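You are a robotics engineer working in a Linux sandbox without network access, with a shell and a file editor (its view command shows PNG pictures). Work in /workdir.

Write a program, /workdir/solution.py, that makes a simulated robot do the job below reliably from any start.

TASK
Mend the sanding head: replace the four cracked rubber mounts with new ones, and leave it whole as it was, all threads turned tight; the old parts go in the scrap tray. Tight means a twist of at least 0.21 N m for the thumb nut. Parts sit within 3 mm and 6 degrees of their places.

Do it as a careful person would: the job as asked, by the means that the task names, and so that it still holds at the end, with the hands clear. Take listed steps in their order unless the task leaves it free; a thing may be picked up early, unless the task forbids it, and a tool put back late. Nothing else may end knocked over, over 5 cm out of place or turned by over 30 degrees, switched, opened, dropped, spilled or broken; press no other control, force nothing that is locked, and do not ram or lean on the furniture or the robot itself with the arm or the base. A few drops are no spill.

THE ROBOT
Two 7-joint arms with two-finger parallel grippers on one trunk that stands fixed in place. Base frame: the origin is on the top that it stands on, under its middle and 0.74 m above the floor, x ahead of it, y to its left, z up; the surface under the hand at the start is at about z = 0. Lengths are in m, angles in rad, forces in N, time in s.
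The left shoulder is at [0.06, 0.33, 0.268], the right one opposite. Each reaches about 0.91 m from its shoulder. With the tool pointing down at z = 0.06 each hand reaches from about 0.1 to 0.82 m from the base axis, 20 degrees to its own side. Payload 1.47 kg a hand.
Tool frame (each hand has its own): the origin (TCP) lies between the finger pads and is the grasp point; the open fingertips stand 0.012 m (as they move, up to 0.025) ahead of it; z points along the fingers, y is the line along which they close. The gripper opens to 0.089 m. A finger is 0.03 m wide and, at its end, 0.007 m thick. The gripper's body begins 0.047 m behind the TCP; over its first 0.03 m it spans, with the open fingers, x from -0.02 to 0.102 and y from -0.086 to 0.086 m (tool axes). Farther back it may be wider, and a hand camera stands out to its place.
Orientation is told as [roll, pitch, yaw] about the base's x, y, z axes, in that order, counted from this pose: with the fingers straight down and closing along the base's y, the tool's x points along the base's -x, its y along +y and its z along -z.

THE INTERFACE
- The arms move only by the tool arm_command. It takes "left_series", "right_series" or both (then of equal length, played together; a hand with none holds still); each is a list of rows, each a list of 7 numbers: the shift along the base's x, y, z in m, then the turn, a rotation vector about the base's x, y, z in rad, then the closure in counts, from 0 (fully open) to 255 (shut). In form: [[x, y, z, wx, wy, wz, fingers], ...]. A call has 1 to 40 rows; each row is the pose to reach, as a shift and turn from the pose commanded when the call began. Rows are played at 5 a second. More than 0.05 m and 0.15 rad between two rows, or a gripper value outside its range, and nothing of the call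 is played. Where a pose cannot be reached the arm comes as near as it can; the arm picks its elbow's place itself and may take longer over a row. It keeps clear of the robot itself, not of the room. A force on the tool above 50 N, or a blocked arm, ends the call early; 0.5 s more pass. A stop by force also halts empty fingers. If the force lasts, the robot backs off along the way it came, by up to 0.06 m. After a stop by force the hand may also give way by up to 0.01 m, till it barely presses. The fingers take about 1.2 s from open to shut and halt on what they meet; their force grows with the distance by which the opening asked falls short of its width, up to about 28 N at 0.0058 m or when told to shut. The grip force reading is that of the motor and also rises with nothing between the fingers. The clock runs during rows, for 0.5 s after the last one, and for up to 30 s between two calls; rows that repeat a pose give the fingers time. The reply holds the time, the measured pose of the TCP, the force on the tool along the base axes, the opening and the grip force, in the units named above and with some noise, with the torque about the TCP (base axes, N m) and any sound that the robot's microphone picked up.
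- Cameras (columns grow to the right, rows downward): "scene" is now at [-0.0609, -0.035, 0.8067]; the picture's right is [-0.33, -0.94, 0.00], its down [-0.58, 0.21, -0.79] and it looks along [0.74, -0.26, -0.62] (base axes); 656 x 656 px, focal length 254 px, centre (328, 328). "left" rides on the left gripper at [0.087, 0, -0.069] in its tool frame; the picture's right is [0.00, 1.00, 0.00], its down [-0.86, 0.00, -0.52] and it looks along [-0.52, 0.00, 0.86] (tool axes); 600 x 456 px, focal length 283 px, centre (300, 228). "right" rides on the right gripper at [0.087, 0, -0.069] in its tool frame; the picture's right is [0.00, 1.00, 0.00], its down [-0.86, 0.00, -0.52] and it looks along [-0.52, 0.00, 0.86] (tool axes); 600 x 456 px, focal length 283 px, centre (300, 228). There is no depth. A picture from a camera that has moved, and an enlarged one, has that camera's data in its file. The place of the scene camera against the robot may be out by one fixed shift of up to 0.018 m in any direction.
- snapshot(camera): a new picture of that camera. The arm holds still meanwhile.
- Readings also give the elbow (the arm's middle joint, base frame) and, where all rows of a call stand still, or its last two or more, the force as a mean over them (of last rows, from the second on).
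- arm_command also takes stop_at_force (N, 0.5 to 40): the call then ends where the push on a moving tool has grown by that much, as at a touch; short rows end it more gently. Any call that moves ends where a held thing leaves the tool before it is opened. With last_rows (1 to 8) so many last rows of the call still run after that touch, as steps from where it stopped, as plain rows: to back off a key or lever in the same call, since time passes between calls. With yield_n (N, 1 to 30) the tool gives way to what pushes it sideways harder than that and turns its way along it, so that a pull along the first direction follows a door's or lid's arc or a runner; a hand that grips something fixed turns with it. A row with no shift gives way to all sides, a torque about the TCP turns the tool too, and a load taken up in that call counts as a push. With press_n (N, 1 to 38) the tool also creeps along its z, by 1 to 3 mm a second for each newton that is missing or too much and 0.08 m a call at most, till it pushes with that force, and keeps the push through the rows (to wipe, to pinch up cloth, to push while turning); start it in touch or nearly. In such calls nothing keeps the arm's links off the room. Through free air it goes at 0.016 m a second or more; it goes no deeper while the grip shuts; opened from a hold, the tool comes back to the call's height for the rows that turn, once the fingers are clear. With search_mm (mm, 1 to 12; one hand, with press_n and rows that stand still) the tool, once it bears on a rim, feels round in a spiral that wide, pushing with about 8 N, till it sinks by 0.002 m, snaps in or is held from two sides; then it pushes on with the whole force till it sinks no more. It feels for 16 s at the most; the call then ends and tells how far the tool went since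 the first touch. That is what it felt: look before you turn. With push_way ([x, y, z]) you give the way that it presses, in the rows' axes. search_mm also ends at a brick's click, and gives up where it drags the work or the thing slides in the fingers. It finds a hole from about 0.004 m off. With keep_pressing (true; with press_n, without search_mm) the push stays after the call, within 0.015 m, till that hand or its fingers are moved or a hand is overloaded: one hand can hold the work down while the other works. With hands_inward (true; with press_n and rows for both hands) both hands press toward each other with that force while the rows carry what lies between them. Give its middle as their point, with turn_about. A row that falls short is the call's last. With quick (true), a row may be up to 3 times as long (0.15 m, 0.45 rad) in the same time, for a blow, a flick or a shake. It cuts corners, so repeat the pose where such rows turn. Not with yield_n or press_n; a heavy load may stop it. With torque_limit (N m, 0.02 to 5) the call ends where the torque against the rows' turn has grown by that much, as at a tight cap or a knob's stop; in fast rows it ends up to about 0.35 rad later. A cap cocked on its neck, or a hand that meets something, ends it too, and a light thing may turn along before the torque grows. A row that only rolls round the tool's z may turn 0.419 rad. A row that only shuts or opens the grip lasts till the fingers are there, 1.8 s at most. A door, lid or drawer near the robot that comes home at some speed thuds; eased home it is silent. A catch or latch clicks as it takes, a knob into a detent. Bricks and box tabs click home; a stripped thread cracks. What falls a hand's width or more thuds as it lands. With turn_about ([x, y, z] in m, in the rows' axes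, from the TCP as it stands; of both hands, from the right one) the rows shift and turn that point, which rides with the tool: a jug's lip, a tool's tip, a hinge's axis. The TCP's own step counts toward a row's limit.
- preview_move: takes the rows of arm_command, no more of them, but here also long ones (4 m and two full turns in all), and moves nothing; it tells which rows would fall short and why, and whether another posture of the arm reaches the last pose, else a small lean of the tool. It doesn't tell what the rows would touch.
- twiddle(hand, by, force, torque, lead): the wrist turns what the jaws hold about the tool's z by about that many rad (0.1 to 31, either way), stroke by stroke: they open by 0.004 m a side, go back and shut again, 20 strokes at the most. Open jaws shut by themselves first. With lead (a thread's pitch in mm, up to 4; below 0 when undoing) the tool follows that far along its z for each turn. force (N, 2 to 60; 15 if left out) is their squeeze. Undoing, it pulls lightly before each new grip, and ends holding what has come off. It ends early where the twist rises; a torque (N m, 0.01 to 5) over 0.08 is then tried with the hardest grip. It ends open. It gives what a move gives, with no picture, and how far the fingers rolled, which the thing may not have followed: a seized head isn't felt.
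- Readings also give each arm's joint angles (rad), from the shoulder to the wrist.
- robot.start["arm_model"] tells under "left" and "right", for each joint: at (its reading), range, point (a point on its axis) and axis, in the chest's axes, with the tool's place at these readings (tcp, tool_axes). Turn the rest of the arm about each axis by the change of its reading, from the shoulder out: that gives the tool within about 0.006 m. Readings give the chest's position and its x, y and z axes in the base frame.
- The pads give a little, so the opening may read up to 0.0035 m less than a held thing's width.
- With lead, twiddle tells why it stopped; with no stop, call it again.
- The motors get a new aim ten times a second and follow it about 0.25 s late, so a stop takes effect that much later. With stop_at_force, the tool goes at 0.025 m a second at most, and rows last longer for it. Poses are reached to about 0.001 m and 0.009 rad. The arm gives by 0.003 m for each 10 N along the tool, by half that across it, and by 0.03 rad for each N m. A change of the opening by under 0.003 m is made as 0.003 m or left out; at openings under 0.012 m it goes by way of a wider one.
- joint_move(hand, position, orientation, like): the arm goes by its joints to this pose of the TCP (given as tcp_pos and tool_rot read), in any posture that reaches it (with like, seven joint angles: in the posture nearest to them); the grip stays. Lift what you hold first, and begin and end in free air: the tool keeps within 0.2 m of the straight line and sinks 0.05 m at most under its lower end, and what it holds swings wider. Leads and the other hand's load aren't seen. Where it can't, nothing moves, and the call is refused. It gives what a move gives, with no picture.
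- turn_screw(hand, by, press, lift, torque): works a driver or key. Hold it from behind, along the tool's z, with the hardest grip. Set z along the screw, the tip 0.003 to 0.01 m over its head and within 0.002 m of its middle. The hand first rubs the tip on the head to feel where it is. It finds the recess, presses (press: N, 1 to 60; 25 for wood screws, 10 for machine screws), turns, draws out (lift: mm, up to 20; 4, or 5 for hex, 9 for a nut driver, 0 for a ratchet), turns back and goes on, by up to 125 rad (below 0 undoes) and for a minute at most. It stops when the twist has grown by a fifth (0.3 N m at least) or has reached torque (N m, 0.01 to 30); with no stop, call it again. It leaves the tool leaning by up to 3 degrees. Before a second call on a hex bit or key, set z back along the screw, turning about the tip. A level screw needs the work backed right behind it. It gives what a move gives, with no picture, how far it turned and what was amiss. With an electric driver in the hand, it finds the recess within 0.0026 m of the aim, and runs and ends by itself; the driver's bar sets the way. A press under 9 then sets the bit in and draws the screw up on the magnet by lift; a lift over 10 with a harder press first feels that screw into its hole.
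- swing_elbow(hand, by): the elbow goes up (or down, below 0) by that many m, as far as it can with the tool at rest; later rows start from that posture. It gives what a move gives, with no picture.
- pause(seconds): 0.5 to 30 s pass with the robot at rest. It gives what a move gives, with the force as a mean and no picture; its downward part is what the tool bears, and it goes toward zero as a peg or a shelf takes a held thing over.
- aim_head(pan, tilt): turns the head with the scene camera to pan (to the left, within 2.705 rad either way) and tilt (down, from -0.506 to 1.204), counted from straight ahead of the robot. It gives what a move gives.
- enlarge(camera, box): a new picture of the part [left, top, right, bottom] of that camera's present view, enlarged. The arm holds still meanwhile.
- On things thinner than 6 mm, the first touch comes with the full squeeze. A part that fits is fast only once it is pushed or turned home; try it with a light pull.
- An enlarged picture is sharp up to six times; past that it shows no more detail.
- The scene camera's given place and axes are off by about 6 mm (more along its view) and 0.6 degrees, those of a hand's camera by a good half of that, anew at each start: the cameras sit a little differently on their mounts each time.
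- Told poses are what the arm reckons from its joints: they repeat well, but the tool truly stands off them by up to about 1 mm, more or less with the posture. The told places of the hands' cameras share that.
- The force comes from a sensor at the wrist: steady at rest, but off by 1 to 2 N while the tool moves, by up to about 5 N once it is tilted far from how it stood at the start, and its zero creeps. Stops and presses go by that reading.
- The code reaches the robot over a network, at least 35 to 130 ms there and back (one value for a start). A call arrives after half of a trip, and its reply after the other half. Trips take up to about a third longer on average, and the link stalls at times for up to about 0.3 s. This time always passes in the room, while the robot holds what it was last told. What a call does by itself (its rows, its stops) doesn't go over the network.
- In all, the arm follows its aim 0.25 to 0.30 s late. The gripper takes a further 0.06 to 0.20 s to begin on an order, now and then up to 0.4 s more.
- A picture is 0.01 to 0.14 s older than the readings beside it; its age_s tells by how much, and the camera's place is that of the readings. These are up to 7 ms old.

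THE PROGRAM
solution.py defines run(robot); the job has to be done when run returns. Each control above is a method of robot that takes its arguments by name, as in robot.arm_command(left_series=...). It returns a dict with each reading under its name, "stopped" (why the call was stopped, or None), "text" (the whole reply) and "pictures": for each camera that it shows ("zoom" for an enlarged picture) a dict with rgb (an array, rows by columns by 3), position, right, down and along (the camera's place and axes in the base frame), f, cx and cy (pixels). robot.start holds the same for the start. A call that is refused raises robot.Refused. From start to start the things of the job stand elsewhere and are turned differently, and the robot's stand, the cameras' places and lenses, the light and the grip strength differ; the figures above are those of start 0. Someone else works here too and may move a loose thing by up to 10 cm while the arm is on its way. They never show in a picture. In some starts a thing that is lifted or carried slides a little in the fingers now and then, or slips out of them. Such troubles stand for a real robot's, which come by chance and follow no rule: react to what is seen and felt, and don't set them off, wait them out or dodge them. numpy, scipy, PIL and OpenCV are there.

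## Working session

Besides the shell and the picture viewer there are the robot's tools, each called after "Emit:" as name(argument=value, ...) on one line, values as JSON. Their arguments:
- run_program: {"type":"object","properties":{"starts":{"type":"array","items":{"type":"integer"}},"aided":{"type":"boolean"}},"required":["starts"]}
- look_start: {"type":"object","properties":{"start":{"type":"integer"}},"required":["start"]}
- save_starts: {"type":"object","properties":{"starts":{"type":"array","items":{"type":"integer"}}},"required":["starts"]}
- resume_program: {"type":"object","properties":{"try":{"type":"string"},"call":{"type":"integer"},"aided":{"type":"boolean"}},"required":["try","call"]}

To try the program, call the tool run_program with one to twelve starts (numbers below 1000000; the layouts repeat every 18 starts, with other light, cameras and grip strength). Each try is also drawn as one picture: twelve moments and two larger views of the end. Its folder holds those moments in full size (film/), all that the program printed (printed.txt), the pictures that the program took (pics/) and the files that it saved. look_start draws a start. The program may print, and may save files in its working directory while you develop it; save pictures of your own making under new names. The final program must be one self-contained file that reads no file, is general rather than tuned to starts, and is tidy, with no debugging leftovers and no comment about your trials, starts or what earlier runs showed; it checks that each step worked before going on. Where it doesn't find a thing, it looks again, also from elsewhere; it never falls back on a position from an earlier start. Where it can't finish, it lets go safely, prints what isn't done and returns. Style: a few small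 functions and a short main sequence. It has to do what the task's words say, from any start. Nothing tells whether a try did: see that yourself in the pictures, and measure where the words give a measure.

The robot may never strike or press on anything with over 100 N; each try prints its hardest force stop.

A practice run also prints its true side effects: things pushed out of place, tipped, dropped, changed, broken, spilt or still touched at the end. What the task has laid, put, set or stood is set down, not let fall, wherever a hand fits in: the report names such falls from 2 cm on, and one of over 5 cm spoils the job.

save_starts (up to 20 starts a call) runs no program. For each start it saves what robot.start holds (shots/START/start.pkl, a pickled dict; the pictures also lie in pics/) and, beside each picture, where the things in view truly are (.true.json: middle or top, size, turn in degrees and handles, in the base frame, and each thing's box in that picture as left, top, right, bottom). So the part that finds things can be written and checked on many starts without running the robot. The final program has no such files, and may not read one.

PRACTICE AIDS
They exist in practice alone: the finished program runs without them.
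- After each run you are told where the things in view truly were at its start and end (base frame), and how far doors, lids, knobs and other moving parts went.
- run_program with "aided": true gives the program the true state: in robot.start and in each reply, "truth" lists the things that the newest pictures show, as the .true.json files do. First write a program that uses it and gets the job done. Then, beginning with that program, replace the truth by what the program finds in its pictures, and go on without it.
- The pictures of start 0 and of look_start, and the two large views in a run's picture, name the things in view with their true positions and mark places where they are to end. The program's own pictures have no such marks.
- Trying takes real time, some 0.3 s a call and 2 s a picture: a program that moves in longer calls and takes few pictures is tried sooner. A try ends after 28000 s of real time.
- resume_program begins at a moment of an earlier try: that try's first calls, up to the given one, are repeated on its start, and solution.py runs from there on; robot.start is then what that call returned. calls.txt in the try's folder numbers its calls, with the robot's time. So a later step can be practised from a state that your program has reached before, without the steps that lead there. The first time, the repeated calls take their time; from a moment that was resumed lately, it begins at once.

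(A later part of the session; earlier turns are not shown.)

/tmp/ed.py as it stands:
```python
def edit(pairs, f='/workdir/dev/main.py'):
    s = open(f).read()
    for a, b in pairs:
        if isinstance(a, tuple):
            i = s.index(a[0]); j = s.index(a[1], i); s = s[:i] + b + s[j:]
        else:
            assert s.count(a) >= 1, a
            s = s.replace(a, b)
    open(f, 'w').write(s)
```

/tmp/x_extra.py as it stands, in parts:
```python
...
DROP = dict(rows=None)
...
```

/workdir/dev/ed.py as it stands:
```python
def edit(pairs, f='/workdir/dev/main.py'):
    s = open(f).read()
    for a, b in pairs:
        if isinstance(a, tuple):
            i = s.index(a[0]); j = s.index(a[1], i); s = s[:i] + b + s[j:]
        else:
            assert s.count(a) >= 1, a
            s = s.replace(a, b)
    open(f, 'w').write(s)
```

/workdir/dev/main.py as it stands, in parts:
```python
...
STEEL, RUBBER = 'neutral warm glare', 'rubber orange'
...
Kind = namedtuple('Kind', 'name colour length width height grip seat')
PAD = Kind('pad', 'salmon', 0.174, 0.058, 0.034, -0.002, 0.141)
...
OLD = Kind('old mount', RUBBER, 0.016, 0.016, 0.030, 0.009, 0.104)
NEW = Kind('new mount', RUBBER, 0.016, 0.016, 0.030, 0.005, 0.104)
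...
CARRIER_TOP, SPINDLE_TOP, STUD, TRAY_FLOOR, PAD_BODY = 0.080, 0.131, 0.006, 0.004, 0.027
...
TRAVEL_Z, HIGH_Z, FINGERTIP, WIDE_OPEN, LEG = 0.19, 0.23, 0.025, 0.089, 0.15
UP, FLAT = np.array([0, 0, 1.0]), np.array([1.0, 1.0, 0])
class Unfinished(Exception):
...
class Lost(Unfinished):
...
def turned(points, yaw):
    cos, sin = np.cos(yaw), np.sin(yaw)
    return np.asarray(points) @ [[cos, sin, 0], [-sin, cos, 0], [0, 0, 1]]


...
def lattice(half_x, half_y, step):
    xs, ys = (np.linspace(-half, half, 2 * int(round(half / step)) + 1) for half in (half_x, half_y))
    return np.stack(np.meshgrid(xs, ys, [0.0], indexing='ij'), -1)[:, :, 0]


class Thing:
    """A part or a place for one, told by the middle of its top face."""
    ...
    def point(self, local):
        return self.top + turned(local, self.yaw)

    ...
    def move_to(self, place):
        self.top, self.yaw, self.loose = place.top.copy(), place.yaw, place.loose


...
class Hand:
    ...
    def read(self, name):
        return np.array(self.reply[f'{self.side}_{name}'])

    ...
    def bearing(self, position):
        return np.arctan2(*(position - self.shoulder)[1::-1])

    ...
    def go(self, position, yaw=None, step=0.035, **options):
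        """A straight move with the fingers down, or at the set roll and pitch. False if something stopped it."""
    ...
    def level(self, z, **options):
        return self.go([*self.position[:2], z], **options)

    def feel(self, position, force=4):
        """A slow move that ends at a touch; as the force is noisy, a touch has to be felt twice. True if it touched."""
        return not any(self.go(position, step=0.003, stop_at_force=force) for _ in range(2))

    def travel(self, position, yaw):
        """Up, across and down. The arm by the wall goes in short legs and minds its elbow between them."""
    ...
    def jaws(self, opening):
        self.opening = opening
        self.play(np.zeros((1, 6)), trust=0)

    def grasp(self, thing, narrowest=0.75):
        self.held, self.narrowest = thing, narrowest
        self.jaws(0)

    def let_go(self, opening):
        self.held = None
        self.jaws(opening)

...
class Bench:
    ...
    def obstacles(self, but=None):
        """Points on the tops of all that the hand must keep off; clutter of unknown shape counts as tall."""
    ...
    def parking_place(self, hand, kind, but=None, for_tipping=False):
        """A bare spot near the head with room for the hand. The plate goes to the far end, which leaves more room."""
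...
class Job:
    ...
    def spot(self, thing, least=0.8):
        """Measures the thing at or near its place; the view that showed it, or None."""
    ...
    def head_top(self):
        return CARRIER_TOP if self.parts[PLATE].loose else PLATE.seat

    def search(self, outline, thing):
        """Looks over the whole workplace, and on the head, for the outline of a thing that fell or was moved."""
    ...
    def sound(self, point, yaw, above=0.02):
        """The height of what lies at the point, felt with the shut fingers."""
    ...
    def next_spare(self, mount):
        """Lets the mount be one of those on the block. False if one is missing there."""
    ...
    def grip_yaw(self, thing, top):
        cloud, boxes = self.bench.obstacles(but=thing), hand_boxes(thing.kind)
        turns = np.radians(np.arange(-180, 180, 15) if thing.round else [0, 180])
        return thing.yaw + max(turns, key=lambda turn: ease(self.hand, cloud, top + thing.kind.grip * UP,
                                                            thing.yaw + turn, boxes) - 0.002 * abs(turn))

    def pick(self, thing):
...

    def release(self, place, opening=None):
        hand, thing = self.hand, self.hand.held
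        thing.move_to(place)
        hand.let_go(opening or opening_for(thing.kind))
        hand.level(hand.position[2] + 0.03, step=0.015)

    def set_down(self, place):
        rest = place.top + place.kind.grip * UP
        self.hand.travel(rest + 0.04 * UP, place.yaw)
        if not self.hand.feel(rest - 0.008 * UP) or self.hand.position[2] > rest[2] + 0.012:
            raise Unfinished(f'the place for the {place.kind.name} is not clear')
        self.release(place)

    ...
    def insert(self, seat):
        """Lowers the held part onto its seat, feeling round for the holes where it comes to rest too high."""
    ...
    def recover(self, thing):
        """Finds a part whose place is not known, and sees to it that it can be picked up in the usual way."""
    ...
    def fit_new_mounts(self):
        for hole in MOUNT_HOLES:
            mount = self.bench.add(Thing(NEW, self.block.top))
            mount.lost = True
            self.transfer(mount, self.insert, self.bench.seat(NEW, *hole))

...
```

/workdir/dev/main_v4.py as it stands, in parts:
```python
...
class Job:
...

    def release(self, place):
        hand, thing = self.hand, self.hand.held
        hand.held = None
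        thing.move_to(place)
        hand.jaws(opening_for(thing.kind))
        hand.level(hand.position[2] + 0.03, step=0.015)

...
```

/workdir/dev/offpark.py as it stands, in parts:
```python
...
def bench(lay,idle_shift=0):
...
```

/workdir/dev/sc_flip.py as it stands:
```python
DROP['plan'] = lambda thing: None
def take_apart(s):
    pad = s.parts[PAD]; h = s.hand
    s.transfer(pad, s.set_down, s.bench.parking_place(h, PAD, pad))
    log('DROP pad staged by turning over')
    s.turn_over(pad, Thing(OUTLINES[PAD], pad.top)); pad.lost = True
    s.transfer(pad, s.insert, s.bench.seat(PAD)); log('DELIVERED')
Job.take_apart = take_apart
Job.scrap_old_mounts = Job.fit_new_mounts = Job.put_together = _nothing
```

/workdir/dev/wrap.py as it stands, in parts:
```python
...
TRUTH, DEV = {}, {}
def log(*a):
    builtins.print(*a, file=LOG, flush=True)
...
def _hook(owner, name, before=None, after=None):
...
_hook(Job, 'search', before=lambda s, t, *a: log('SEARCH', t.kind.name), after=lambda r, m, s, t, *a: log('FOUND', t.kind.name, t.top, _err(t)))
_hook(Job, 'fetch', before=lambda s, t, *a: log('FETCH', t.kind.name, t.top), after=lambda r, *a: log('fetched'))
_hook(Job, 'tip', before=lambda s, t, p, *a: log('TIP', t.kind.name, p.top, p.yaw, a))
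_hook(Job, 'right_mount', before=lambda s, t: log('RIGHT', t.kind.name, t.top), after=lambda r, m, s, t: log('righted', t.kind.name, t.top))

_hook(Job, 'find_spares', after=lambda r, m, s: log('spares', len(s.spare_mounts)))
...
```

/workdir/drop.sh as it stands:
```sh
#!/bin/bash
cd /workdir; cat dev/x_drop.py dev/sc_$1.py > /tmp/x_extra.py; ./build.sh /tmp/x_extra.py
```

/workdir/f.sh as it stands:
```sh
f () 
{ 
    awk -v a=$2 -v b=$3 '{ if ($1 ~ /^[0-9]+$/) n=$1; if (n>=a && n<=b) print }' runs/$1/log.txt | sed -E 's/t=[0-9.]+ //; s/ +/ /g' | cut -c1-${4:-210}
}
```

View /tmp/m.png

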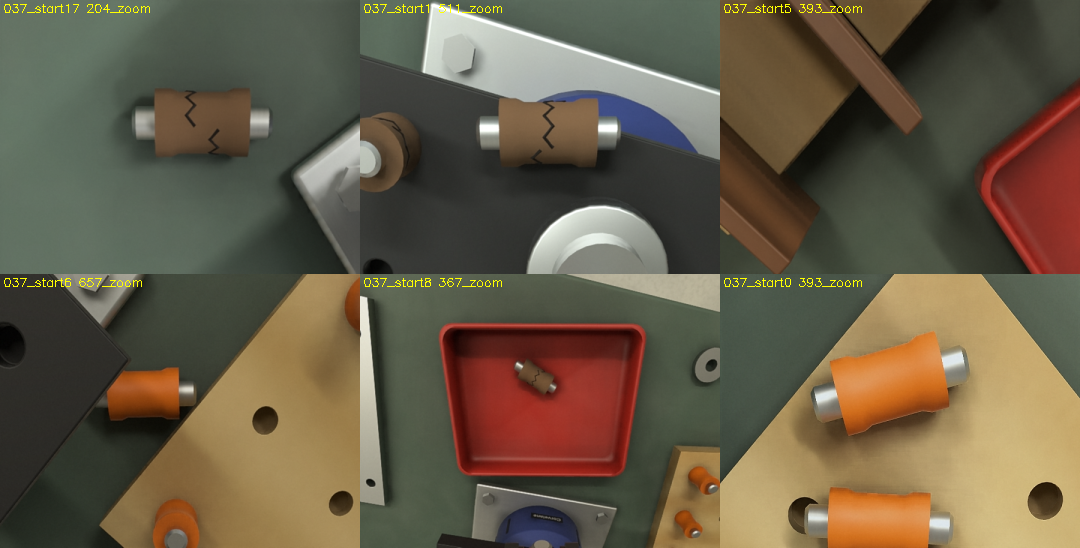

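```bash
cd /workdir; python3 - <<'P'
import sys; sys.path.insert(0,'dev')
from ed import edit
edit([
("LYING = Kind('lying mount', RUBBER, 0.024, 0.016, 0.016, 0.011, None)\n", ""),
(("# What to look for when","MOUNT_HOLES"), """# What to look for when a part may lie any way up
OUTLINES = dict.fromkeys((OLD, NEW), OLD._replace(name='mount')) | {PAD: PAD._replace(colour='salmon black shade')}
# Quarter turns that right a part: its shape as it lies, and for each turn the heights of its middle before and after,
# the grip told from that middle (ahead, up), and the pitch of the hand as it takes hold
TIPPING = {NEW: (Kind('lying mount', RUBBER, 0.024, 0.016, 0.016, 0.011, None), [((0.008, 0.018), (0.016, 0.0185), 1.05)]),
           PAD: (OUTLINES[PAD], [((0.0135, 0.087), (0.075, 0.0155), 1.0), ((0.087, 0.0205), (0.0115, 0.065), 1.4)])}
"""),
("CARRIER_TOP, SPINDLE_TOP, STUD, TRAY_FLOOR, PAD_BODY = 0.080, 0.131, 0.006, 0.004, 0.027", "CARRIER_TOP, SPINDLE_TOP, STUD, TRAY_FLOOR = 0.080, 0.131, 0.006, 0.004"),
("self.opening, self.tilt, self.held, self.narrowest = WIDE_OPEN, (0, 0), None, 0.0", "self.opening, self.tilt, self.held, self.widths = WIDE_OPEN, (0, 0), None, (0, 0)"),
("""        if self.held and ('left the tool' in reply['text']
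                          or not self.narrowest < self.read('width') / self.held.kind.width < 1.15):
""","""        if self.held and ('left the tool' in reply['text'] or not self.widths[0] < self.read('width') < self.widths[1]):
"""),
("""    def grasp(self, thing, narrowest=0.75):
        self.held, self.narrowest = thing, narrowest
""","""    def grasp(self, thing, askew=False):
        self.held, self.widths = thing, (0.003, WIDE_OPEN) if askew else thing.kind.width * np.array([0.75, 1.15])
"""),
("""def opening_for(kind):
    return kind.width + (0.026 if kind is PAD else 0.014)
""","""def opening_for(kind, askew=False):
    return min(kind.length + 0.028, WIDE_OPEN) if askew else kind.width + (0.026 if kind is PAD else 0.014)
"""),
("def hand_boxes(kind):","def hand_boxes(kind, askew=False):"),
("    half = opening_for(kind) / 2\n","    half = opening_for(kind, askew) / 2\n"),
("""                 lattice(0.012, 0.03, 0.01) + [0, 0.065, 0.07], SPINDLE_TOP * UP]""",
 """                 lattice(0.012, 0.03, 0.01) + [0, 0.065, 0.07], lattice(0.014, 0.014, 0.007) + 0.1 * UP, SPINDLE_TOP * UP]"""),
("""    def grip_yaw(self, thing, top):
        cloud, boxes = self.bench.obstacles(but=thing), hand_boxes(thing.kind)
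""","""    def grip_yaw(self, thing, top, askew=False):
        cloud, boxes = self.bench.obstacles(but=thing), hand_boxes(thing.kind, askew)
"""),
("if not self.hand.feel(rest - 0.008 * UP) or","if not self.hand.feel(rest - 0.02 * UP) or"),
("""        if not self.spot(mount):
            raise Lost('the old mount is not where it was set down')
""","""        if not self.spot(Thing(OUTLINES[OLD], top), 0.4):
            raise Lost('the old mount is not where it was set down')
"""),
(("    def recover(self, thing):","    def take_apart"), '''    def recover(self, thing):
        """Finds a part whose place is not known and lays it right. An old mount is just taken as it lies."""
        kind = thing.kind
        if kind is NEW and self.next_spare(thing):
            return
        outline = Thing(OUTLINES.get(kind, kind), thing.top, thing.yaw)
        self.search(outline, thing)
        thing.move_to(outline)
        height = self.sound(thing.point([0.021 * (kind is PAD), 0, 0]), self.grip_yaw(thing, thing.top), 0.05)
        if height < 0.003:
            raise Lost(f'the {kind.name} is not where it was seen')
        thing.top[2] = outline.top[2] = height - STUD * (kind in (OLD, NEW))
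        if not self.spot(thing):
            self.grab(thing, outline)
            if kind is not OLD:
                self.lay_flat(self.bench.parking_place(self.hand, kind, thing))
            if kind in TIPPING and not self.spot(thing):
                self.tip_over(thing, *TIPPING[kind])

    def grab(self, thing, outline):
        """Takes a part that lies askew."""
        hand, floor = self.hand, self.head_top() if outline.top[2] > self.head_top() else 0
        thing.move_to(outline)
        hand.travel(thing.top * FLAT + HIGH_Z * UP, self.grip_yaw(outline, thing.top, askew=True))
        hand.jaws(opening_for(thing.kind, askew=True))
        hand.feel(thing.top * FLAT + max(thing.top[2] + thing.kind.grip - 0.01, floor + FINGERTIP + 0.001) * UP, 6)
        hand.grasp(thing, askew=True)
        hand.level(HIGH_Z, step=0.015)

    def lay_flat(self, place):
        """Presses the held part down on a bare place, aslant if it stood on its edge."""
        hand = self.hand
        hand.travel(place.top * FLAT + HIGH_Z * UP, place.yaw)
        if hand.read('width') < 0.7 * place.kind.width:
            hand.tilt = np.copysign(0.6, np.sin(place.yaw - hand.bearing(place.top))), 0
        hand.level(0.12)
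        hand.feel(place.top * FLAT, 10)
        self.release(place, opening_for(place.kind, askew=True))

    def aligned(self, shape, place):
        """The shape, measured afresh where it was just put down."""
        outline = Thing(shape, place.top * FLAT + shape.height * UP, place.yaw)
        if not self.spot(outline, 0.4):
            raise Lost(f'the {shape.name} is not where it was left')
        return outline

    def tip_over(self, thing, shape, turns):
        """Takes the part to a place with room for a slanted hand, and tips it back there by quarter turns."""
        hand, place = self.hand, self.bench.parking_place(self.hand, shape, thing, for_tipping=True)
        self.grab(thing, self.aligned(shape, thing))
        self.lay_flat(place)
        thing.move_to(self.aligned(shape, place))
        over = thing.top * FLAT + HIGH_Z * UP
        for heights, (ahead, up), slant in turns:
            hand.travel(over + turned([ahead, 0, 0], thing.yaw), thing.yaw)
            hand.jaws(opening_for(thing.kind))
            self.reach_aslant(hand.position, slant, heights[0] + up, 6)
            hand.grasp(thing)
            hand.level(HIGH_Z, step=0.02)
            self.reach_aslant(over - turned([up, 0, 0], thing.yaw), slant - np.pi / 2, heights[1] + ahead - 0.015, 3)
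            hand.let_go(opening_for(thing.kind) + 0.005)
            hand.level(HIGH_Z, step=0.02)
        thing.top[2] = thing.kind.height

    def reach_aslant(self, over, slant, z, force):
        self.hand.tilt = 0, slant
        if not self.hand.go(over):
            raise Unfinished('the hand cannot be tilted here')
        self.hand.level(z + 0.045)
        self.hand.feel(over * FLAT + z * UP, force)

    def transfer(self, thing, deliver, *where):
        for _ in range(6):
            try:
                if thing.lost:
                    self.recover(thing)
                    thing.lost = False
                if not self.hand.held:
                    self.pick(thing)
                return deliver(*where)
            except Lost:
                thing.lost = thing.loose or thing.kind is OLD
                self.hand.let_go(opening_for(thing.kind))
        raise Unfinished(f'the {thing.kind.name} could not be brought to its place')

'''),
])
P
grep -n "kind is PAD\|is NEW\|is OLD" dev/main.py
```

```text
406:    return min(kind.length + 0.028, WIDE_OPEN) if askew else kind.width + (0.026 if kind is PAD else 0.014)
421:            (-end - 0.12, 0, 0.07, floor + (0.052 if kind is PAD else 0.016))]
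665:        if len(self.spare_mounts) + sum(thing.kind is NEW and not thing.loose for thing in self.bench.things) < 4:
753:        if kind is PAD:
758:            hand.press(25 if kind is PAD else 8, search_mm=width)
779:        touch = seat.point([0, 0, STUD] if seat.kind is NEW else [0.021, 0, 0])
785:        if kind is NEW and self.next_spare(thing):
790:        height = self.sound(thing.point([0.021 * (kind is PAD), 0, 0]), self.grip_yaw(thing, thing.top), 0.05)
863:                thing.lost = thing.loose or thing.kind is OLD
```

```bash
cd /workdir; python3 - <<'P'
import sys; sys.path.insert(0,'dev')
from ed import edit
edit([
("(0.026 if kind is PAD else 0.014)","(0.026 if kind.name == 'pad' else 0.014)"),
("(0.052 if kind is PAD else 0.016)","(0.052 if kind.name == 'pad' else 0.016)"),
("""    def grip_yaw(self, thing, top, askew=False):
        cloud, boxes = self.bench.obstacles(but=thing), hand_boxes(thing.kind, askew)
        turns = np.radians(np.arange(-180, 180, 15) if thing.round else [0, 180])
""","""    def grip_yaw(self, thing, top, outline=None):
        cloud, boxes = self.bench.obstacles(but=thing), hand_boxes(thing.kind, askew=bool(outline))
        turns = np.radians(np.arange(-180, 180, 15) if (outline or thing).round else [0, 180])
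"""),
("self.grip_yaw(outline, thing.top, askew=True)","self.grip_yaw(thing, thing.top, outline)"),
("""    def release(self, place, opening=None):
        hand, thing = self.hand, self.hand.held
        thing.move_to(place)
        hand.let_go(opening or opening_for(thing.kind))
""","""    def release(self, place):
        hand = self.hand
        hand.held.move_to(place)
        hand.let_go(max(opening_for(place.kind), hand.read('width') + 0.01))
"""),
("self.release(place, opening_for(place.kind, askew=True))","self.release(place)"),
("""        if not self.spot(Thing(OUTLINES[OLD], top), 0.4):
            raise Lost('the old mount is not where it was set down')
""","""        mount.top[:2] = self.aligned(OUTLINES[OLD], mount).top[:2]
"""),
("if kind is NEW and self.next_spare(thing):","if kind is NEW and self.next_spare(thing) and self.spot(thing):"),
("            mount.lost = True\n","            mount.lost = not self.next_spare(mount)\n"),
])
edit([
("_hook(Job, 'fetch', before=lambda s, t, *a: log('FETCH', t.kind.name, t.top), after=lambda r, *a: log('fetched'))","_hook(Job, 'grab', before=lambda s, t, o: log('GRAB', t.kind.name, o.top), after=lambda r, m, s, *a: log('grabbed', s.hand.read('width')))\n_hook(Job, 'lay_flat', before=lambda s, p: log('LAY', p.kind.name, p.top))"),
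("_hook(Job, 'tip', before=lambda s, t, p, *a: log('TIP', t.kind.name, p.top, p.yaw, a))","_hook(Job, 'tip_over', before=lambda s, t, *a: log('TIP', t.kind.name, t.top), after=lambda *a: log('tipped'))"),
("_hook(Job, 'right_mount', before=lambda s, t: log('RIGHT', t.kind.name, t.top), after=lambda r, m, s, t: log('righted', t.kind.name, t.top))\n",""),
],f='/workdir/dev/wrap.py')
P
sed -i 's/s.turn_over(pad, Thing(OUTLINES\[PAD\], pad.top))/s.tip_over(pad, *TIPPING[PAD])/' dev/sc_flip.py
cat > dev/sc_mount.py <<'P'
_count = dict(n=0)
def _plan(thing):
    if thing.kind not in (OLD, NEW): return None
    _count['n'] += 1
    if _count['n'] == 1: random.seed(float(DEV['job'].bench.head.top[0]) + 1)
    return dict(lo=5, hi=16) if _count['n'] in (3, 5, 7) else None
DROP['plan'] = _plan
Job.put_together = _nothing
P
./drop.sh mount; python3 -m pyflakes dev/main.py 2>&1 | head
```

```text
python3.13: No module named pyflakes
```

Emit:
run_program(starts=[0,1,5,6,8,17], aided=true)

```text
start 0: the program ran to its end; ended at 1055 s after 519 calls; force stops 0; side effects: none; picture: runs/038_start0/film.png
truly, at the start (base frame, m): new rubber mount middle [0.39, -0.343, 0.028], turned -35.0 degrees; new rubber mount middle [0.416, -0.307, 0.028], turned -35.0 degrees; new rubber mount middle [0.442, -0.27, 0.028], turned -35.0 degrees; new rubber mount middle [0.469, -0.233, 0.028], turned -35.0 degrees; pad plate middle [0.506, -0.414, 0.109], turned -45.0 degrees; sanding pad middle [0.506, -0.414, 0.124], turned -45.0 degrees; cracked rubber mount middle [0.449, -0.383, 0.092], turned -45.0 degrees; cracked rubber mount middle [0.474, -0.357, 0.092], turned -45.0 degrees; cracked rubber mount middle [0.537, -0.47, 0.092], turned -45.0 degrees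; scrap tray top [0.667, -0.493, 0.004], turned 127.0 degrees; spares block middle [0.413, -0.277, 0.008], turned -35.0 degrees; leaflet middle [0.743, -0.223, 0.133], turned -38.0 degrees; scrap tray middle [0.667, -0.493, 0.015], turned 127.0 degrees
truly, at the end (base frame, m): new rubber mount middle [0.385, -0.402, 0.008], turned 69.0 degrees; new rubber mount middle [0.562, -0.444, 0.092], turned 129.0 degrees; new rubber mount middle [0.474, -0.357, 0.092], turned -59.0 degrees; new rubber mount middle [0.468, -0.233, 0.028], turned -35.0 degrees; pad plate middle [0.524, -0.615, 0.005], turned -45.0 degrees; thick washer middle [0.269, -0.064, 0.003], turned 45.0 degrees; thumb nut middle [0.332, -0.169, 0.006], turned -32.0 degrees; sanding pad middle [0.364, -0.477, 0.017], turned -45.0 degrees; cracked rubber mount middle [0.655, -0.528, 0.022], turned 60.0 degrees; cracked rubber mount middle [0.703, -0.491, 0.022], turned -150.0 degrees; cracked rubber mount middle [0.634, -0.492, 0.012], turned 150.0 degrees; cracked rubber mount middle [0.679, -0.46, 0.022], turned 45.0 degrees; scrap tray top [0.667, -0.493, 0.004], turned 127.0 degrees; walnut panel middle [0.767, -0.612, 0.047], turned -45.0 degrees; walnut panel middle [0.732, -0.647, 0.047], turned -45.0 degrees; walnut panel middle [0.803, -0.576, 0.047], turned -45.0 degrees
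Stopped: the arm is blocked or out of reach. Not done: fit new mounts,  nothing

start 1: the program ran to its end; ended at 863 s after 462 calls; force stops 0; side effects: mount old2 was dropped, not set down; picture: runs/038_start1/film.png
truly, at the start (base frame, m): new rubber mount middle [0.467, 0.289, 0.028], turned 52.0 degrees; new rubber mount middle [0.432, 0.317, 0.028], turned 52.0 degrees; new rubber mount middle [0.396, 0.345, 0.028], turned 52.0 degrees; new rubber mount middle [0.361, 0.372, 0.028], turned 52.0 degrees; pad plate middle [0.484, 0.435, 0.109], turned 45.0 degrees; sanding pad middle [0.484, 0.435, 0.124], turned 45.0 degrees; cracked rubber mount middle [0.453, 0.378, 0.092], turned 45.0 degrees; cracked rubber mount middle [0.428, 0.404, 0.092], turned 45.0 degrees; cracked rubber mount middle [0.515, 0.492, 0.092], turned 45.0 degrees; scrap tray top [0.656, 0.525, 0.004], turned 38.0 degrees; leaflet middle [0.371, 0.578, 0.133], turned 46.0 degrees; leaflet middle [-0.006, 0.459, 0.811], turned 45.0 degrees
truly, at the end (base frame, m): new rubber mount middle [0.432, 0.317, 0.028], turned 52.0 degrees; pad plate middle [0.655, 0.357, 0.005], turned 45.0 degrees; thick washer middle [0.538, 0.262, 0.003], turned -45.0 degrees; thumb nut middle [0.496, 0.198, 0.006], turned 165.0 degrees; sanding pad middle [0.358, 0.144, 0.017], turned -45.0 degrees; cracked rubber mount middle [0.453, 0.378, 0.092], turned 45.0 degrees; cracked rubber mount middle [0.659, 0.491, 0.022], turned 134.0 degrees; cracked rubber mount middle [0.659, 0.581, 0.015], turned 172.0 degrees; cracked rubber mount middle [0.69, 0.515, 0.022], turned -30.0 degrees; scrap tray top [0.657, 0.526, 0.004], turned 38.0 degrees; scrap tray middle [0.657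, 0.526, 0.015], turned 38.0 degrees; walnut panel middle [0.718, 0.661, 0.047], turned 45.0 degrees; walnut panel middle [0.753, 0.626, 0.047], turned 45.0 degrees; walnut panel middle [0.682, 0.697, 0.047], turned 45.0 degrees; walnut panel middle [0.647, 0.732, 0.047], turned 45.0 degrees; panel rack middle [0.7, 0.679, 0.012], turned 45.0 degrees
Stopped: the old mount could not be brought to its place. Not done: scrap old mounts, fit new mounts,  nothing

start 5: the program ran to its end; ended at 601 s after 287 calls; force stops 0; side effects: mount old2 was dropped, not set down; picture: runs/038_start5/film.png
truly, at the start (base frame, m): new rubber mount middle [0.351, -0.393, 0.028], turned -40.0 degrees; new rubber mount middle [0.38, -0.359, 0.028], turned -40.0 degrees; new rubber mount middle [0.409, -0.325, 0.028], turned -40.0 degrees; new rubber mount middle [0.438, -0.291, 0.028], turned -40.0 degrees; pad plate middle [0.506, -0.414, 0.109], turned -45.0 degrees; sanding pad middle [0.506, -0.414, 0.124], turned -45.0 degrees; cracked rubber mount middle [0.449, -0.383, 0.092], turned -45.0 degrees; cracked rubber mount middle [0.474, -0.357, 0.092], turned -45.0 degrees; scrap tray top [0.617, -0.55, 0.004], turned -52.0 degrees; spares block middle [0.379, -0.329, 0.008], turned -40.0 degrees; leaflet middle [0.529, 0.077, 0.811], turned -45.0 degrees
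truly, at the end (base frame, m): new rubber mount middle [0.351, -0.393, 0.028], turned -40.0 degrees; new rubber mount middle [0.38, -0.359, 0.028], turned -40.0 degrees; new rubber mount middle [0.409, -0.325, 0.028], turned -40.0 degrees; new rubber mount middle [0.438, -0.291, 0.028], turned -40.0 degrees; pad plate middle [0.45, -0.584, 0.005], turned -45.0 degrees; thick washer middle [0.364, -0.477, 0.003], turned -45.0 degrees; thumb nut middle [0.312, -0.467, 0.006], turned -23.0 degrees; sanding pad middle [0.321, -0.203, 0.017], turned 45.0 degrees; cracked rubber mount middle [0.449, -0.383, 0.092], turned -45.0 degrees; cracked rubber mount middle [0.581, -0.553, 0.022], turned 45.0 degrees; cracked rubber mount middle [0.562, -0.488, 0.008], turned 39.0 degrees; cracked rubber mount middle [0.606, -0.585, 0.022], turned -45.0 degrees; scrap tray top [0.617, -0.55, 0.004], turned -52.0 degrees; walnut panel middle [0.767, -0.612, 0.047], turned -45.0 degrees; walnut panel middle [0.803, -0.576, 0.047], turned -45.0 degrees; walnut panel middle [0.732, -0.647, 0.047], turned -45.0 degrees
Stopped: the arm is blocked or out of reach. Not done: scrap old mounts, fit new mounts,  nothing

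start 6: the program ran to its end; ended at 1095 s after 628 calls; force stops 0; side effects: none; picture: runs/038_start6/film.png
truly, at the start (base frame, m): new rubber mount middle [0.495, 0.246, 0.028], turned 46.0 degrees; new rubber mount middle [0.463, 0.277, 0.028], turned 46.0 degrees; new rubber mount middle [0.43, 0.308, 0.028], turned 46.0 degrees; new rubber mount middle [0.398, 0.339, 0.028], turned 46.0 degrees; pad plate middle [0.484, 0.435, 0.109], turned 45.0 degrees; sanding pad middle [0.484, 0.435, 0.124], turned 45.0 degrees; cracked rubber mount middle [0.453, 0.378, 0.092], turned 45.0 degrees; scrap tray top [0.634, 0.426, 0.004], turned -22.0 degrees; spares block middle [0.433, 0.278, 0.008], turned 46.0 degrees; leaflet middle [0.327, 0.689, 0.133], turned 59.0 degrees
truly, at the end (base frame, m): new rubber mount middle [0.541, 0.466, 0.092], turned 90.0 degrees; new rubber mount middle [0.428, 0.404, 0.092], turned -120.0 degrees; new rubber mount middle [0.516, 0.492, 0.092], turned -133.0 degrees; new rubber mount middle [0.453, 0.378, 0.092], turned 135.0 degrees; pad plate middle [0.538, 0.623, 0.005], turned -45.0 degrees; thick washer middle [0.569, 0.293, 0.003], turned 18.0 degrees; thumb nut middle [0.292, 0.061, 0.006], turned -28.0 degrees; sanding pad middle [0.367, 0.156, 0.017], turned -45.0 degrees; cracked rubber mount middle [0.628, 0.461, 0.022], turned -15.0 degrees; cracked rubber mount middle [0.605, 0.405, 0.022], turned 60.0 degrees; cracked rubber mount middle [0.665, 0.446, 0.022], turned 45.0 degrees; cracked rubber mount middle [0.642, 0.39, 0.022], turned 75.0 degrees; scrap tray top [0.635, 0.426, 0.004], turned -22.0 degrees; spares block middle [0.433, 0.278, 0.008], turned 46.0 degrees;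 scrap tray middle [0.635, 0.426, 0.015], turned -22.0 degrees; leaflet middle [0.327, 0.689, 0.133], turned 59.0 degrees

start 8: the program ran to its end; ended at 960 s after 478 calls; force stops 0; side effects: none; picture: runs/038_start8/film.png
truly, at the start (base frame, m): new rubber mount middle [0.378, -0.437, 0.028], turned -36.0 degrees; new rubber mount middle [0.404, -0.401, 0.028], turned -36.0 degrees; new rubber mount middle [0.431, -0.364, 0.028], turned -36.0 degrees; new rubber mount middle [0.457, -0.328, 0.028], turned -36.0 degrees; pad plate middle [0.541, -0.449, 0.109], turned -45.0 degrees; sanding pad middle [0.541, -0.449, 0.124], turned -45.0 degrees; cracked rubber mount middle [0.484, -0.418, 0.092], turned -45.0 degrees; cracked rubber mount middle [0.572, -0.506, 0.092], turned -45.0 degrees; scrap tray top [0.46, -0.563, 0.004], turned -124.0 degrees; spares block middle [0.401, -0.371, 0.008], turned -36.0 degrees; scrap tray middle [0.46, -0.563, 0.015], turned -124.0 degrees; leaflet middle [0.699, -0.292, 0.133], turned -48.0 degrees
truly, at the end (base frame, m): new rubber mount middle [0.378, -0.437, 0.028], turned -36.0 degrees; new rubber mount middle [0.404, -0.401, 0.028], turned -36.0 degrees; new rubber mount middle [0.566, -0.388, 0.013], turned -27.0 degrees; new rubber mount middle [0.457, -0.328, 0.028], turned -36.0 degrees; pad plate middle [0.6, -0.651, 0.005], turned 45.0 degrees; thick washer middle [0.336, -0.512, 0.003], turned -45.0 degrees; thumb nut middle [0.262, -0.077, 0.006], turned -129.0 degrees; sanding pad middle [0.347, -0.205, 0.017], turned 45.0 degrees; cracked rubber mount middle [0.425, -0.562, 0.022], turned -20.0 degrees; cracked rubber mount middle [0.446, -0.529, 0.022], turned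 -31.0 degrees; cracked rubber mount middle [0.496, -0.563, 0.022], turned -30.0 degrees; scrap tray top [0.46, -0.563, 0.004], turned -124.0 degrees; leaflet middle [0.699, -0.292, 0.133], turned -48.0 degrees; spares block middle [0.401, -0.371, 0.008], turned -36.0 degrees; scrap tray middle [0.46, -0.563, 0.015], turned -124.0 degrees; walnut panel middle [0.803, -0.647, 0.047], turned -45.0 degrees
Stopped: the new mount could not be brought to its place. Not done: fit new mounts,  nothing

start 17: the program ran to its end; ended at 548 s after 249 calls; force stops 0; side effects: mount old2 on the floor; mount old2 was dropped, not set down; picture: runs/038_start17/film.png
truly, at the start (base frame, m): new rubber mount middle [0.342, -0.409, 0.028], turned -29.0 degrees; new rubber mount middle [0.364, -0.369, 0.028], turned -29.0 degrees; new rubber mount middle [0.386, -0.33, 0.028], turned -29.0 degrees; new rubber mount middle [0.407, -0.291, 0.028], turned -29.0 degrees; pad plate middle [0.506, -0.414, 0.109], turned -45.0 degrees; sanding pad middle [0.506, -0.414, 0.124], turned -45.0 degrees; cracked rubber mount middle [0.449, -0.383, 0.092], turned -45.0 degrees; cracked rubber mount middle [0.537, -0.47, 0.092], turned -45.0 degrees; scrap tray top [0.571, -0.571, 0.004], turned 29.0 degrees; spares block middle [0.357, -0.34, 0.008], turned -29.0 degrees; leaflet middle [0.733, -0.256, 0.133], turned -34.0 degrees; scrap tray middle [0.571, -0.571, 0.015], turned 29.0 degrees
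truly, at the end (base frame, m): new rubber mount middle [0.342, -0.409, 0.028], turned -29.0 degrees; new rubber mount middle [0.364, -0.369, 0.028], turned -29.0 degrees; new rubber mount middle [0.386, -0.33, 0.028], turned -29.0 degrees; new rubber mount middle [0.407, -0.291, 0.028], turned -29.0 degrees; pad plate middle [0.407, -0.541, 0.005], turned -45.0 degrees; thick washer middle [0.671, -0.466, 0.003], turned -18.0 degrees; thumb nut middle [0.301, -0.032, 0.006], turned 31.0 degrees; sanding pad middle [0.333, -0.148, 0.017], turned 45.0 degrees; cracked rubber mount middle [0.449, -0.383, 0.092], turned -45.0 degrees; cracked rubber mount middle [0.567, -0.607, 0.022], turned -60.0 degrees; cracked rubber mount middle [0.603, -0.588, 0.022], turned -45.0 degrees; scrap tray top [0.571, -0.571, 0.004], turned 29.0 degrees; walnut panel middle [0.696, -0.683, 0.047], turned -45.0 degrees; scrap tray middle [0.571, -0.571, 0.015], turned 29.0 degrees; walnut panel middle [0.732, -0.647, 0.047], turned -45.0 degrees; walnut panel middle [0.767, -0.612, 0.047], turned -45.0 degrees
Stopped: the mount was not found. Not done: scrap old mounts, fit new mounts,  nothing
```

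```bash
cd /workdir; python3 ev.py 038 100 | grep -v "^    [0-9]* \(spot\|FOUND\|SEARCH\)" | cut -c1-130 | awk '/^==/{n=0} {n++; if(n<30) print}'
```

```text
== 038_start0 END calls 519 real 631 t=1055.4 searches 3 homes 2 err mean 5.1
    49 release pad dz 11.6
    164 DROP old mount row 8 of 11
    165 [pick old mount] w=0.0235 heard: thud
    165 RAISE Lost the old mount is not in the fingers in spot
    201 NOSPOT old mount score 0.15 share 0.42 err [-4.7  0.9] yaw 0.0 tilt 90 moved 0.0
    201 GRAB old mount [ 0.6393 -0.4791  0.0125]
    209 grabbed 0.0151
    216 release old mount dz -13.8
    223 DELIVERED old mount
    257 DROP new mount row 0 of 2
    258 RAISE Lost the new mount is not in the fingers in insert
    294 NOSPOT new mount score 0.14 share 0.52 err [-1.3 -6.2] yaw -0.0 tilt 90 moved 0.0
    294 GRAB new mount [ 0.5377 -0.5422  0.0083]
    302 grabbed 0.0265
    302 LAY new mount [ 0.4164 -0.6162  0.03  ]
    307 release new mount dz -7.3
    313 NOSPOT new mount score 0.02 share 0.06 err [ 2.4 -4.2] yaw -0.0 tilt 90 moved 0.0
    313 TIP new mount [ 0.4164 -0.6162  0.03  ]
    316 GRAB new mount [ 0.4135 -0.6119  0.016 ]
    324 grabbed 0.0151
    324 LAY lying mount [ 0.2267 -0.0219  0.016 ]
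    349 tipped
    377 DELIVERED new mount
    419 DROP new mount row 2 of 22
    420 [insert new mount] w=0.0235 heard: thud
    420 RAISE Lost the new mount is not in the fingers in insert
    450 NOSPOT mount score 0.51 share 0.08 err [  54.6 -115.2] yaw 0.0 tilt 0 moved 41.5
    466 NOSPOT new mount score 0.09 share 0.25 err [ 8.  -4.2] yaw -0.0 tilt 90 moved 0.0
== 038_start1 END calls 462 real 477 t=862.7 searches 0 homes 0 err mean 6.4
    203 DROP old mount row 2 of 11
    204 RAISE Lost the old mount is not in the fingers in spot
    256 RAISE Lost the old mount is not where it was seen in pick
    299 NOSPOT old mount score 0.46 share 0.35 err [6.9 7.9] yaw 0.0 tilt 124 moved 17.4
    299 GRAB old mount [0.6572 0.5721 0.0233]
    307 RAISE Lost the old mount is not in the fingers in grab
    359 RAISE Lost the old mount is not where it was seen in pick
    412 RAISE Lost the old mount is not where it was seen in pick
    459 NOSPOT old mount score 0.47 share 0.40 err [ 5.7 11.7] yaw -0.0 tilt 109 moved 0.1
    459 RAISE Lost the old mount is not where it was left in pick
    460 RAISE Unfinished the old mount could not be brought to its place in transfer
    460 PRINT Stopped: the old mount could not be brought to its place. Not done: scrap old mounts, fit new mounts,  nothing
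== 038_start5 END calls 287 real 353 t=600.6 searches 0 homes 0 err mean 13.8
    160 DROP old mount row 7 of 11
    161 [pick old mount] w=0.0235 heard: thud
    161 RAISE Lost the old mount is not in the fingers in spot
    182 NOSPOT mount score 0.00 share 0.00 err [-89.6  13.9] yaw 0.0 tilt 90 moved 0.0
    191 NOSPOT mount score 0.50 share 0.10 err [151.3 -13.8] yaw -0.0 tilt 0 moved 39.3
    204 NOSPOT old mount score 0.00 share 0.00 err [-2.8  2. ] yaw 0.0 tilt 90 moved 0.0
    204 GRAB old mount [ 0.5592 -0.486   0.0736]
    210 RAISE Lost the old mount is not in the fingers in grab
    231 NOSPOT mount score 0.00 share 0.00 err [-89.6  15.1] yaw 0.0 tilt 90 moved 0.0
    244 NOSPOT old mount score 0.00 share 0.00 err [-2.6  1.8] yaw 0.0 tilt 90 moved 0.0
    244 GRAB old mount [ 0.5594 -0.4862  0.0737]
    250 RAISE Lost the old mount is not in the fingers in grab
    271 NOSPOT mount score 0.00 share 0.00 err [-88.5  13.9] yaw 0.0 tilt 90 moved 0.0
    277 [pick old mount] w=0.0 right hand out of reach, approached as far as the arm can: row 12 (row 12: joint 3 at its end (1 is
    281 [pick old mount] w=0.0 right hand out of reach, approached as far as the arm can: row 3 (row 3: the arm is stretched; shor
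    284 NOSPOT old mount score 0.00 share 0.00 err [122.1  12.6] yaw -0.0 tilt 0 moved 0.0
    284 GRAB old mount [ 0.7281 -0.5724  0.0784]
    285 [pick old mount] w=0.0 right hand out of reach, approached as far as the arm can: row 10 (row 10: the arm is stretched; sh
    285 RAISE Unfinished the arm is blocked or out of reach in grab
    285 PRINT Stopped: the arm is blocked or out of reach. Not done: scrap old mounts, fit new mounts,  nothing
    286 [pick old mount] w=0.0 right hand out of reach, approached as far as the arm can: row 1 (row 1: the arm is stretched; shor
== 038_start6 END calls 628 real 638 t=1094.5 searches 0 homes 4 err mean 0.8
    202 DROP old mount row 2 of 4
    203 RAISE Lost the old mount is not in the fingers in set_down
    267 DELIVERED old mount
    308 DROP new mount row 8 of 10
    309 RAISE Lost the new mount is not in the fingers in insert
    378 DELIVERED new mount
    431 DROP new mount row 3 of 4
    432 [pick new mount] w=0.0235 heard: thud
    432 RAISE Lost the new mount is not in the fingers in pick
    474 NOSPOT mount score 0.52 share 0.17 err [ 20.4 209.4] yaw -0.0 tilt 0 moved 10.1
    500 NOSPOT new mount score 0.06 share 0.23 err [5.1 1.1] yaw -0.0 tilt 90 moved 0.0
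    500 GRAB new mount [0.4301 0.1771 0.0087]
    508 grabbed 0.028
    508 LAY new mount [0.5264 0.3361 0.03  ]
    514 release new mount dz -8.2
    520 NOSPOT new mount score 0.24 share 0.23 err [-4.6  5.1] yaw 0.0 tilt 90 moved 0.0
    520 TIP new mount [0.5264 0.3361 0.03  ]
    527 GRAB new mount [0.5309 0.3306 0.016 ]
    535 grabbed 0.0152
    535 LAY lying mount [ 0.2181 -0.0771  0.016 ]
    560 [pick new mount] w=0.0152 left hand out of reach, approached as far as the arm can: row 2 (row 2: the arm would meet the o
    561 [pick new mount] w=0.0152 left hand out of reach, approached as far as the arm can: row 1 (row 1: the arm would meet the o
    562 [pick new mount] w=0.0152 left hand out of reach, approached as far as the arm can: row 1 (row 1: the arm would meet the o
    563 [pick new mount] w=0.0152 left hand out of reach, approached as far as the arm can: row 1 (row 1: the arm would meet the o
    564 [pick new mount] w=0.0152 left hand out of reach, approached as far as the arm can: row 1 (row 1: the arm would meet the o
    565 [pick new mount] w=0.0348 heard: thud
    566 tipped
    597 DELIVERED new mount
== 038_start8 END calls 478 real 541 t=960.4 searches 0 homes 0 err mean 1.4
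    168 DROP old mount row 3 of 4
    169 RAISE Lost the old mount is not in the fingers in set_down
    223 DELIVERED old mount
    256 DROP new mount row 3 of 6
    257 [insert new mount] w=0.0236 heard: thud
    257 RAISE Lost the new mount is not in the fingers in insert
    279 [insert new mount] w=0.0888 right hand out of reach, approached as far as the arm can: row 6 (row 6: the arm is stretched;
    279 RAISE Unfinished the arm is blocked or out of reach in spot
    293 NOSPOT new mount score 0.00 share 0.00 err [1.9 0.4] yaw -0.0 tilt 120 moved 0.0
    293 GRAB new mount [ 0.5679 -0.3876  0.054 ]
    299 RAISE Lost the new mount is not in the fingers in grab
    328 [insert new mount] w=0.0888 right hand out of reach, approached as far as the arm can: row 1 (row 1: the arm is stretched;
    328 RAISE Unfinished the arm is blocked or out of reach in spot
    342 NOSPOT new mount score 0.04 share 0.00 err [ 5.  -1.1] yaw -0.0 tilt 120 moved 0.0
    342 GRAB new mount [ 0.571  -0.3891  0.054 ]
    348 RAISE Lost the new mount is not in the fingers in grab
    384 NOSPOT new mount score 0.07 share 0.00 err [ 4.3 -1.4] yaw -0.0 tilt 120 moved 0.0
    384 GRAB new mount [ 0.5703 -0.3894  0.0541]
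    390 RAISE Lost the new mount is not in the fingers in grab
    413 [insert new mount] w=0.0888 right hand out of reach, approached as far as the arm can: row 6 (row 6: joint 3 at its end (1
    413 RAISE Unfinished the arm is blocked or out of reach in spot
    427 NOSPOT new mount score 0.06 share 0.00 err [ 4.4 -1.2] yaw -0.0 tilt 120 moved 0.0
    427 GRAB new mount [ 0.5704 -0.3892  0.0539]
    433 RAISE Lost the new mount is not in the fingers in grab
    469 NOSPOT new mount score 0.03 share 0.00 err [ 2.9 -0. ] yaw -0.0 tilt 120 moved 0.0
    469 GRAB new mount [ 0.5689 -0.388   0.0539]
    475 RAISE Lost the new mount is not in the fingers in grab
    476 RAISE Unfinished the new mount could not be brought to its place in transfer
== 038_start17 END calls 249 real 324 t=548.4 searches 0 homes 0 err mean 10.8
    161 DROP old mount row 5 of 21
    162 [pick old mount] w=0.0237 heard: thud, thud, thud, thud
    162 RAISE Lost the old mount is not in the fingers in spot
    189 NOSPOT mount score 0.50 share 0.17 err [ 99.9 -25.1] yaw -0.0 tilt 0 moved 14.3
    202 NOSPOT old mount score 0.00 share 0.00 err [ 55.1 -57.6] yaw -0.0 tilt 0 moved 0.0
    202 GRAB old mount [ 0.6581 -0.6456  0.0787]
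    208 RAISE Lost the old mount is not in the fingers in grab
    235 NOSPOT mount score 0.49 share 0.06 err [119.2 -49.7] yaw -0.0 tilt 0 moved 41.5
    244 NOSPOT mount score 0.53 share 0.08 err [181.   29.3] yaw -0.0 tilt 0 moved 45.0
    247 NOSPOT mount score 0.49 share 0.23 err [ 53.7 -56. ] yaw -0.0 tilt 0 moved 1.4
    247 RAISE Unfinished the mount was not found in search
    247 PRINT Stopped: the mount was not found. Not done: scrap old mounts, fit new mounts,  nothing
```

```bash
cd /workdir; source f.sh; f 038_start0 40 52 260; echo; f 038_start0 466 519 150 | grep -v "^ [0-9]* \(pause\|enlarge\)" | tail -22; python3 - <<'P'
import cv2,numpy as np
ims=[cv2.imread(f'/workdir/runs/038_start{s}/map.png') for s in (5,17)]
cv2.imwrite('/tmp/m.png',np.hstack(ims))
P
```

```text
 40 arm_com p=[ 0.5057 -0.4152 0.1903] r=[0. 0. 2.36] F=[-0.1 -0.4 0.1] w=0.084 q=[-0.63 -0.01 0.44 2.17 0. 0.99 0.59] 
 41 arm_com p=[ 0.5053 -0.4151 0.1757] r=[ 0. -0.002 2.349] F=[-0.2 -0.3 0.5] w=0.084 q=[-0.62 0.01 0.44 2.19 -0. 0.95 0.61] {'stop_at_force': 10} 
 42 arm_com p=[ 0.5054 -0.4152 0.1388] r=[0. 0. 2.349] F=[ 0. -0.3 0.4] w=0.084 q=[-0.62 0.07 0.43 2.24 -0.04 0.84 0.63] {'stop_at_force': 6} 
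 43 arm_com p=[ 0.5055 -0.4151 0.139 ] r=[0. 0. 2.349] F=[-0.2 -0.3 0.6] w=0.0581 q=[-0.62 0.07 0.43 2.24 -0.04 0.84 0.63] 
 44 arm_com p=[ 0.5055 -0.415 0.1518] r=[-0.002 0.002 2.349] F=[-0.2 -0.1 0.7] w=0.0581 q=[-0.62 0.04 0.43 2.22 -0.02 0.87 0.62] ['heard: pop']
 T sanding p [0.506, -0.414, 0.125] y-45.0 t0
 45 arm_com p=[ 0.505 -0.4152 0.19 ] r=[ 0. -0.002 2.349] F=[ 0. -0.1 -0.6] w=0.0581 q=[-0.61 -0.01 0.42 2.17 0.01 0.98 0.6 ] 
 T sanding p [0.505, -0.414, 0.163] y-45.0 t0
set_down pad
 46 arm_com p=[ 0.3635 -0.4781 0.19 ] r=[0. 0. 2.351] F=[ 0. -0.1 -0.2] w=0.0581 q=[-0.72 -0.42 0.26 2.55 0.12 1. 0.23] 
 T sanding p [0.364, -0.477, 0.163] y-45.0 t0
 47 arm_com p=[ 0.3637 -0.4784 0.0719] r=[ 0.002 -0.002 2.36 ] F=[-0.1 -0.5 -0.3] w=0.0581 q=[-0.73 -0.14 0.29 2.71 0.07 0.57 0.28] 
 T sanding p [0.364, -0.477, 0.045] y-45.0 t0
 48 arm_com p=[ 0.3636 -0.4783 0.0436] r=[ 0.002 -0.002 2.36 ] F=[-0.5 0.1 1. ] w=0.0581 q=[-0.74 -0.04 0.29 2.72 0.02 0.46 0.31] {'stop_at_force': 4} ["stopped in row 11 (right hand): the force on the tool changed by as much as was asked; the commanded pose n
 T sanding p [0.364, -0.477, 0.017] y-45.0 t0
 49 arm_com p=[ 0.3636 -0.4783 0.0436] r=[0.002 0. 2.36 ] F=[-0.1 0.1 0.9] w=0.0581 q=[-0.74 -0.04 0.29 2.72 0.02 0.46 0.31] {'stop_at_force': 4} ["stopped in row 2 (right hand): the force on the tool changed by as much as was asked; the commanded pose now lie
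release pad dz 11.6
 50 arm_com p=[ 0.3637 -0.4783 0.0435] r=[0.002 0. 2.36 ] F=[ 0.2 -0.1 0.4] w=0.0845 q=[-0.74 -0.04 0.29 2.72 0.02 0.46 0.31] 
 51 arm_com p=[ 0.3638 -0.4778 0.0742] r=[0.002 0. 2.36 ] F=[-0.2 -0.3 0.3] w=0.0845 q=[-0.72 -0.15 0.28 2.71 0.07 0.58 0.28] 
pick nut
 52 arm_com p=[ 0.3636 -0.4781 0.1894] r=[0.002 0.002 2.36 ] F=[-0.1 -0.4 0. ] w=0.0845 q=[-0.69 -0.42 0.22 2.55 0.1 1. 0.24] 

NOSPOT mount score 0.00 share 0.00 err [ 62.2 -53.8] yaw -0.0 tilt 90 moved 0.0
 498 arm_com p=[ 0.6643 -0.5347 0.1905] r=[0. 0. 2.52] F=[-0.3 -0.3 -0.3] w=0.0888 q=[ 2.44 -0.69 -2.57 1.27 -0.37 1.28 0.49] 
 501 arm_com p=[ 0.6747 -0.5405 0.1893] r=[0. 0. 2.52] F=[-0.3 -0.8 -0.5] w=0.0888 q=[ 2.46 -0.74 -2.58 1.19 -0.38 1.31 0.48] 
 504 arm_com p=[ 0.6647 -0.5288 0.19 ] r=[0.002 0. 2.52 ] F=[-0.2 -0.6 -0.6] w=0.0883 q=[ 2.44 -0.69 -2.56 1.28 -0.38 1.28 0.5 ] 
spot mount score 0.50 share 0.19 err [ 72.2 -48.2] yaw -0.0 tilt 0 moved 3.8
FOUND mount [ 0.7272 -0.5762 0.03 ] err [ 72.2 -48.2] yaw -0.0 tilt 0
 507 arm_com p=[ 0.665 -0.5285 0.1902] r=[0. 0. 2.52] F=[-0.2 -0.4 -0.6] w=0.0888 q=[ 2.44 -0.69 -2.56 1.28 -0.38 1.28 0.5 ] 
 508 arm_com p=[ 0.665 -0.5286 0.1901] r=[0. 0. 2.52] F=[-0.2 -0.5 -0.5] w=0.0 q=[ 2.44 -0.69 -2.56 1.28 -0.38 1.28 0.5 ] 
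 509 arm_com p=[ 0.7199 -0.5712 0.1891] r=[-0.002 -0.003 0.63 ] F=[-0.1 -0.6 -0.4] w=0.0 q=[ 2.67 -1.11 -2.65 0.49 -0.44 1.59 2.26] ['right hand out o
 510 arm_com p=[ 0.7272 -0.5766 0.1092] r=[-0.002 -0.002 0.63 ] F=[-1. 0. 4.6] w=0.0 q=[ 2.6 -1.14 -2.62 0.7 -0.48 1.38 2.3 ] 
 511 arm_com p=[ 0.7276 -0.5764 0.1093] r=[-0.003 -0.005 0.63 ] F=[-0.5 -0.4 0.3] w=0.0 q=[ 2.6 -1.13 -2.61 0.71 -0.48 1.38 2.31] {'stop_at_force': 4}
 512 arm_com p=[ 0.7273 -0.5765 0.1092] r=[ 0.003 -0.002 0.63 ] F=[-0.3 -0.7 0.1] w=0.0 q=[ 2.61 -1.15 -2.61 0.67 -0.48 1.4 2.3 ] {'stop_at_force': 4}
 513 arm_com p=[ 0.7251 -0.5753 0.1623] r=[-0.002 0.004 0.631] F=[-0.4 -0.7 -0.6] w=0.0 q=[ 2.7 -1.2 -2.65 0.39 -0.46 1.59 2.25] ['right hand out of r
 514 arm_com p=[ 0.6671 -0.5332 0.1904] r=[0.002 0.004 2.524] F=[-0.3 -0.4 -0.9] w=0.0 q=[ 2.23 -0.85 -2.16 1.24 -0.69 1.39 0.64] 
NOSPOT new mount score -0.00 share 0.00 err [ 165.2 -132.2] yaw 0.0 tilt 180 moved 0.0
GRAB new mount [ 0.7272 -0.5762 0.0782]
 517 arm_com p=[ 0.7121 -0.5657 0.2205] r=[-0.002 0. 0.908] F=[-0.6 -0.5 -0.8] w=0.0 q=[ 2.67 -1.12 -2.5 0.4 -0.57 1.7 2. ] ['right hand out of reach,
RAISE Unfinished the arm is blocked or out of reach in grab
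PRINT Stopped: the arm is blocked or out of reach. Not done: fit new mounts, nothing
 518 arm_com p=[ 0.7097 -0.5661 0.2294] r=[-0.005 -0.002 0.909] F=[-0.4 -0.8 -0.7] w=0.0 q=[ 2.72 -1.04 -2.86 0.46 -0.24 1.65 1.94] 
 519 snapshot
END calls 519 real 631
```

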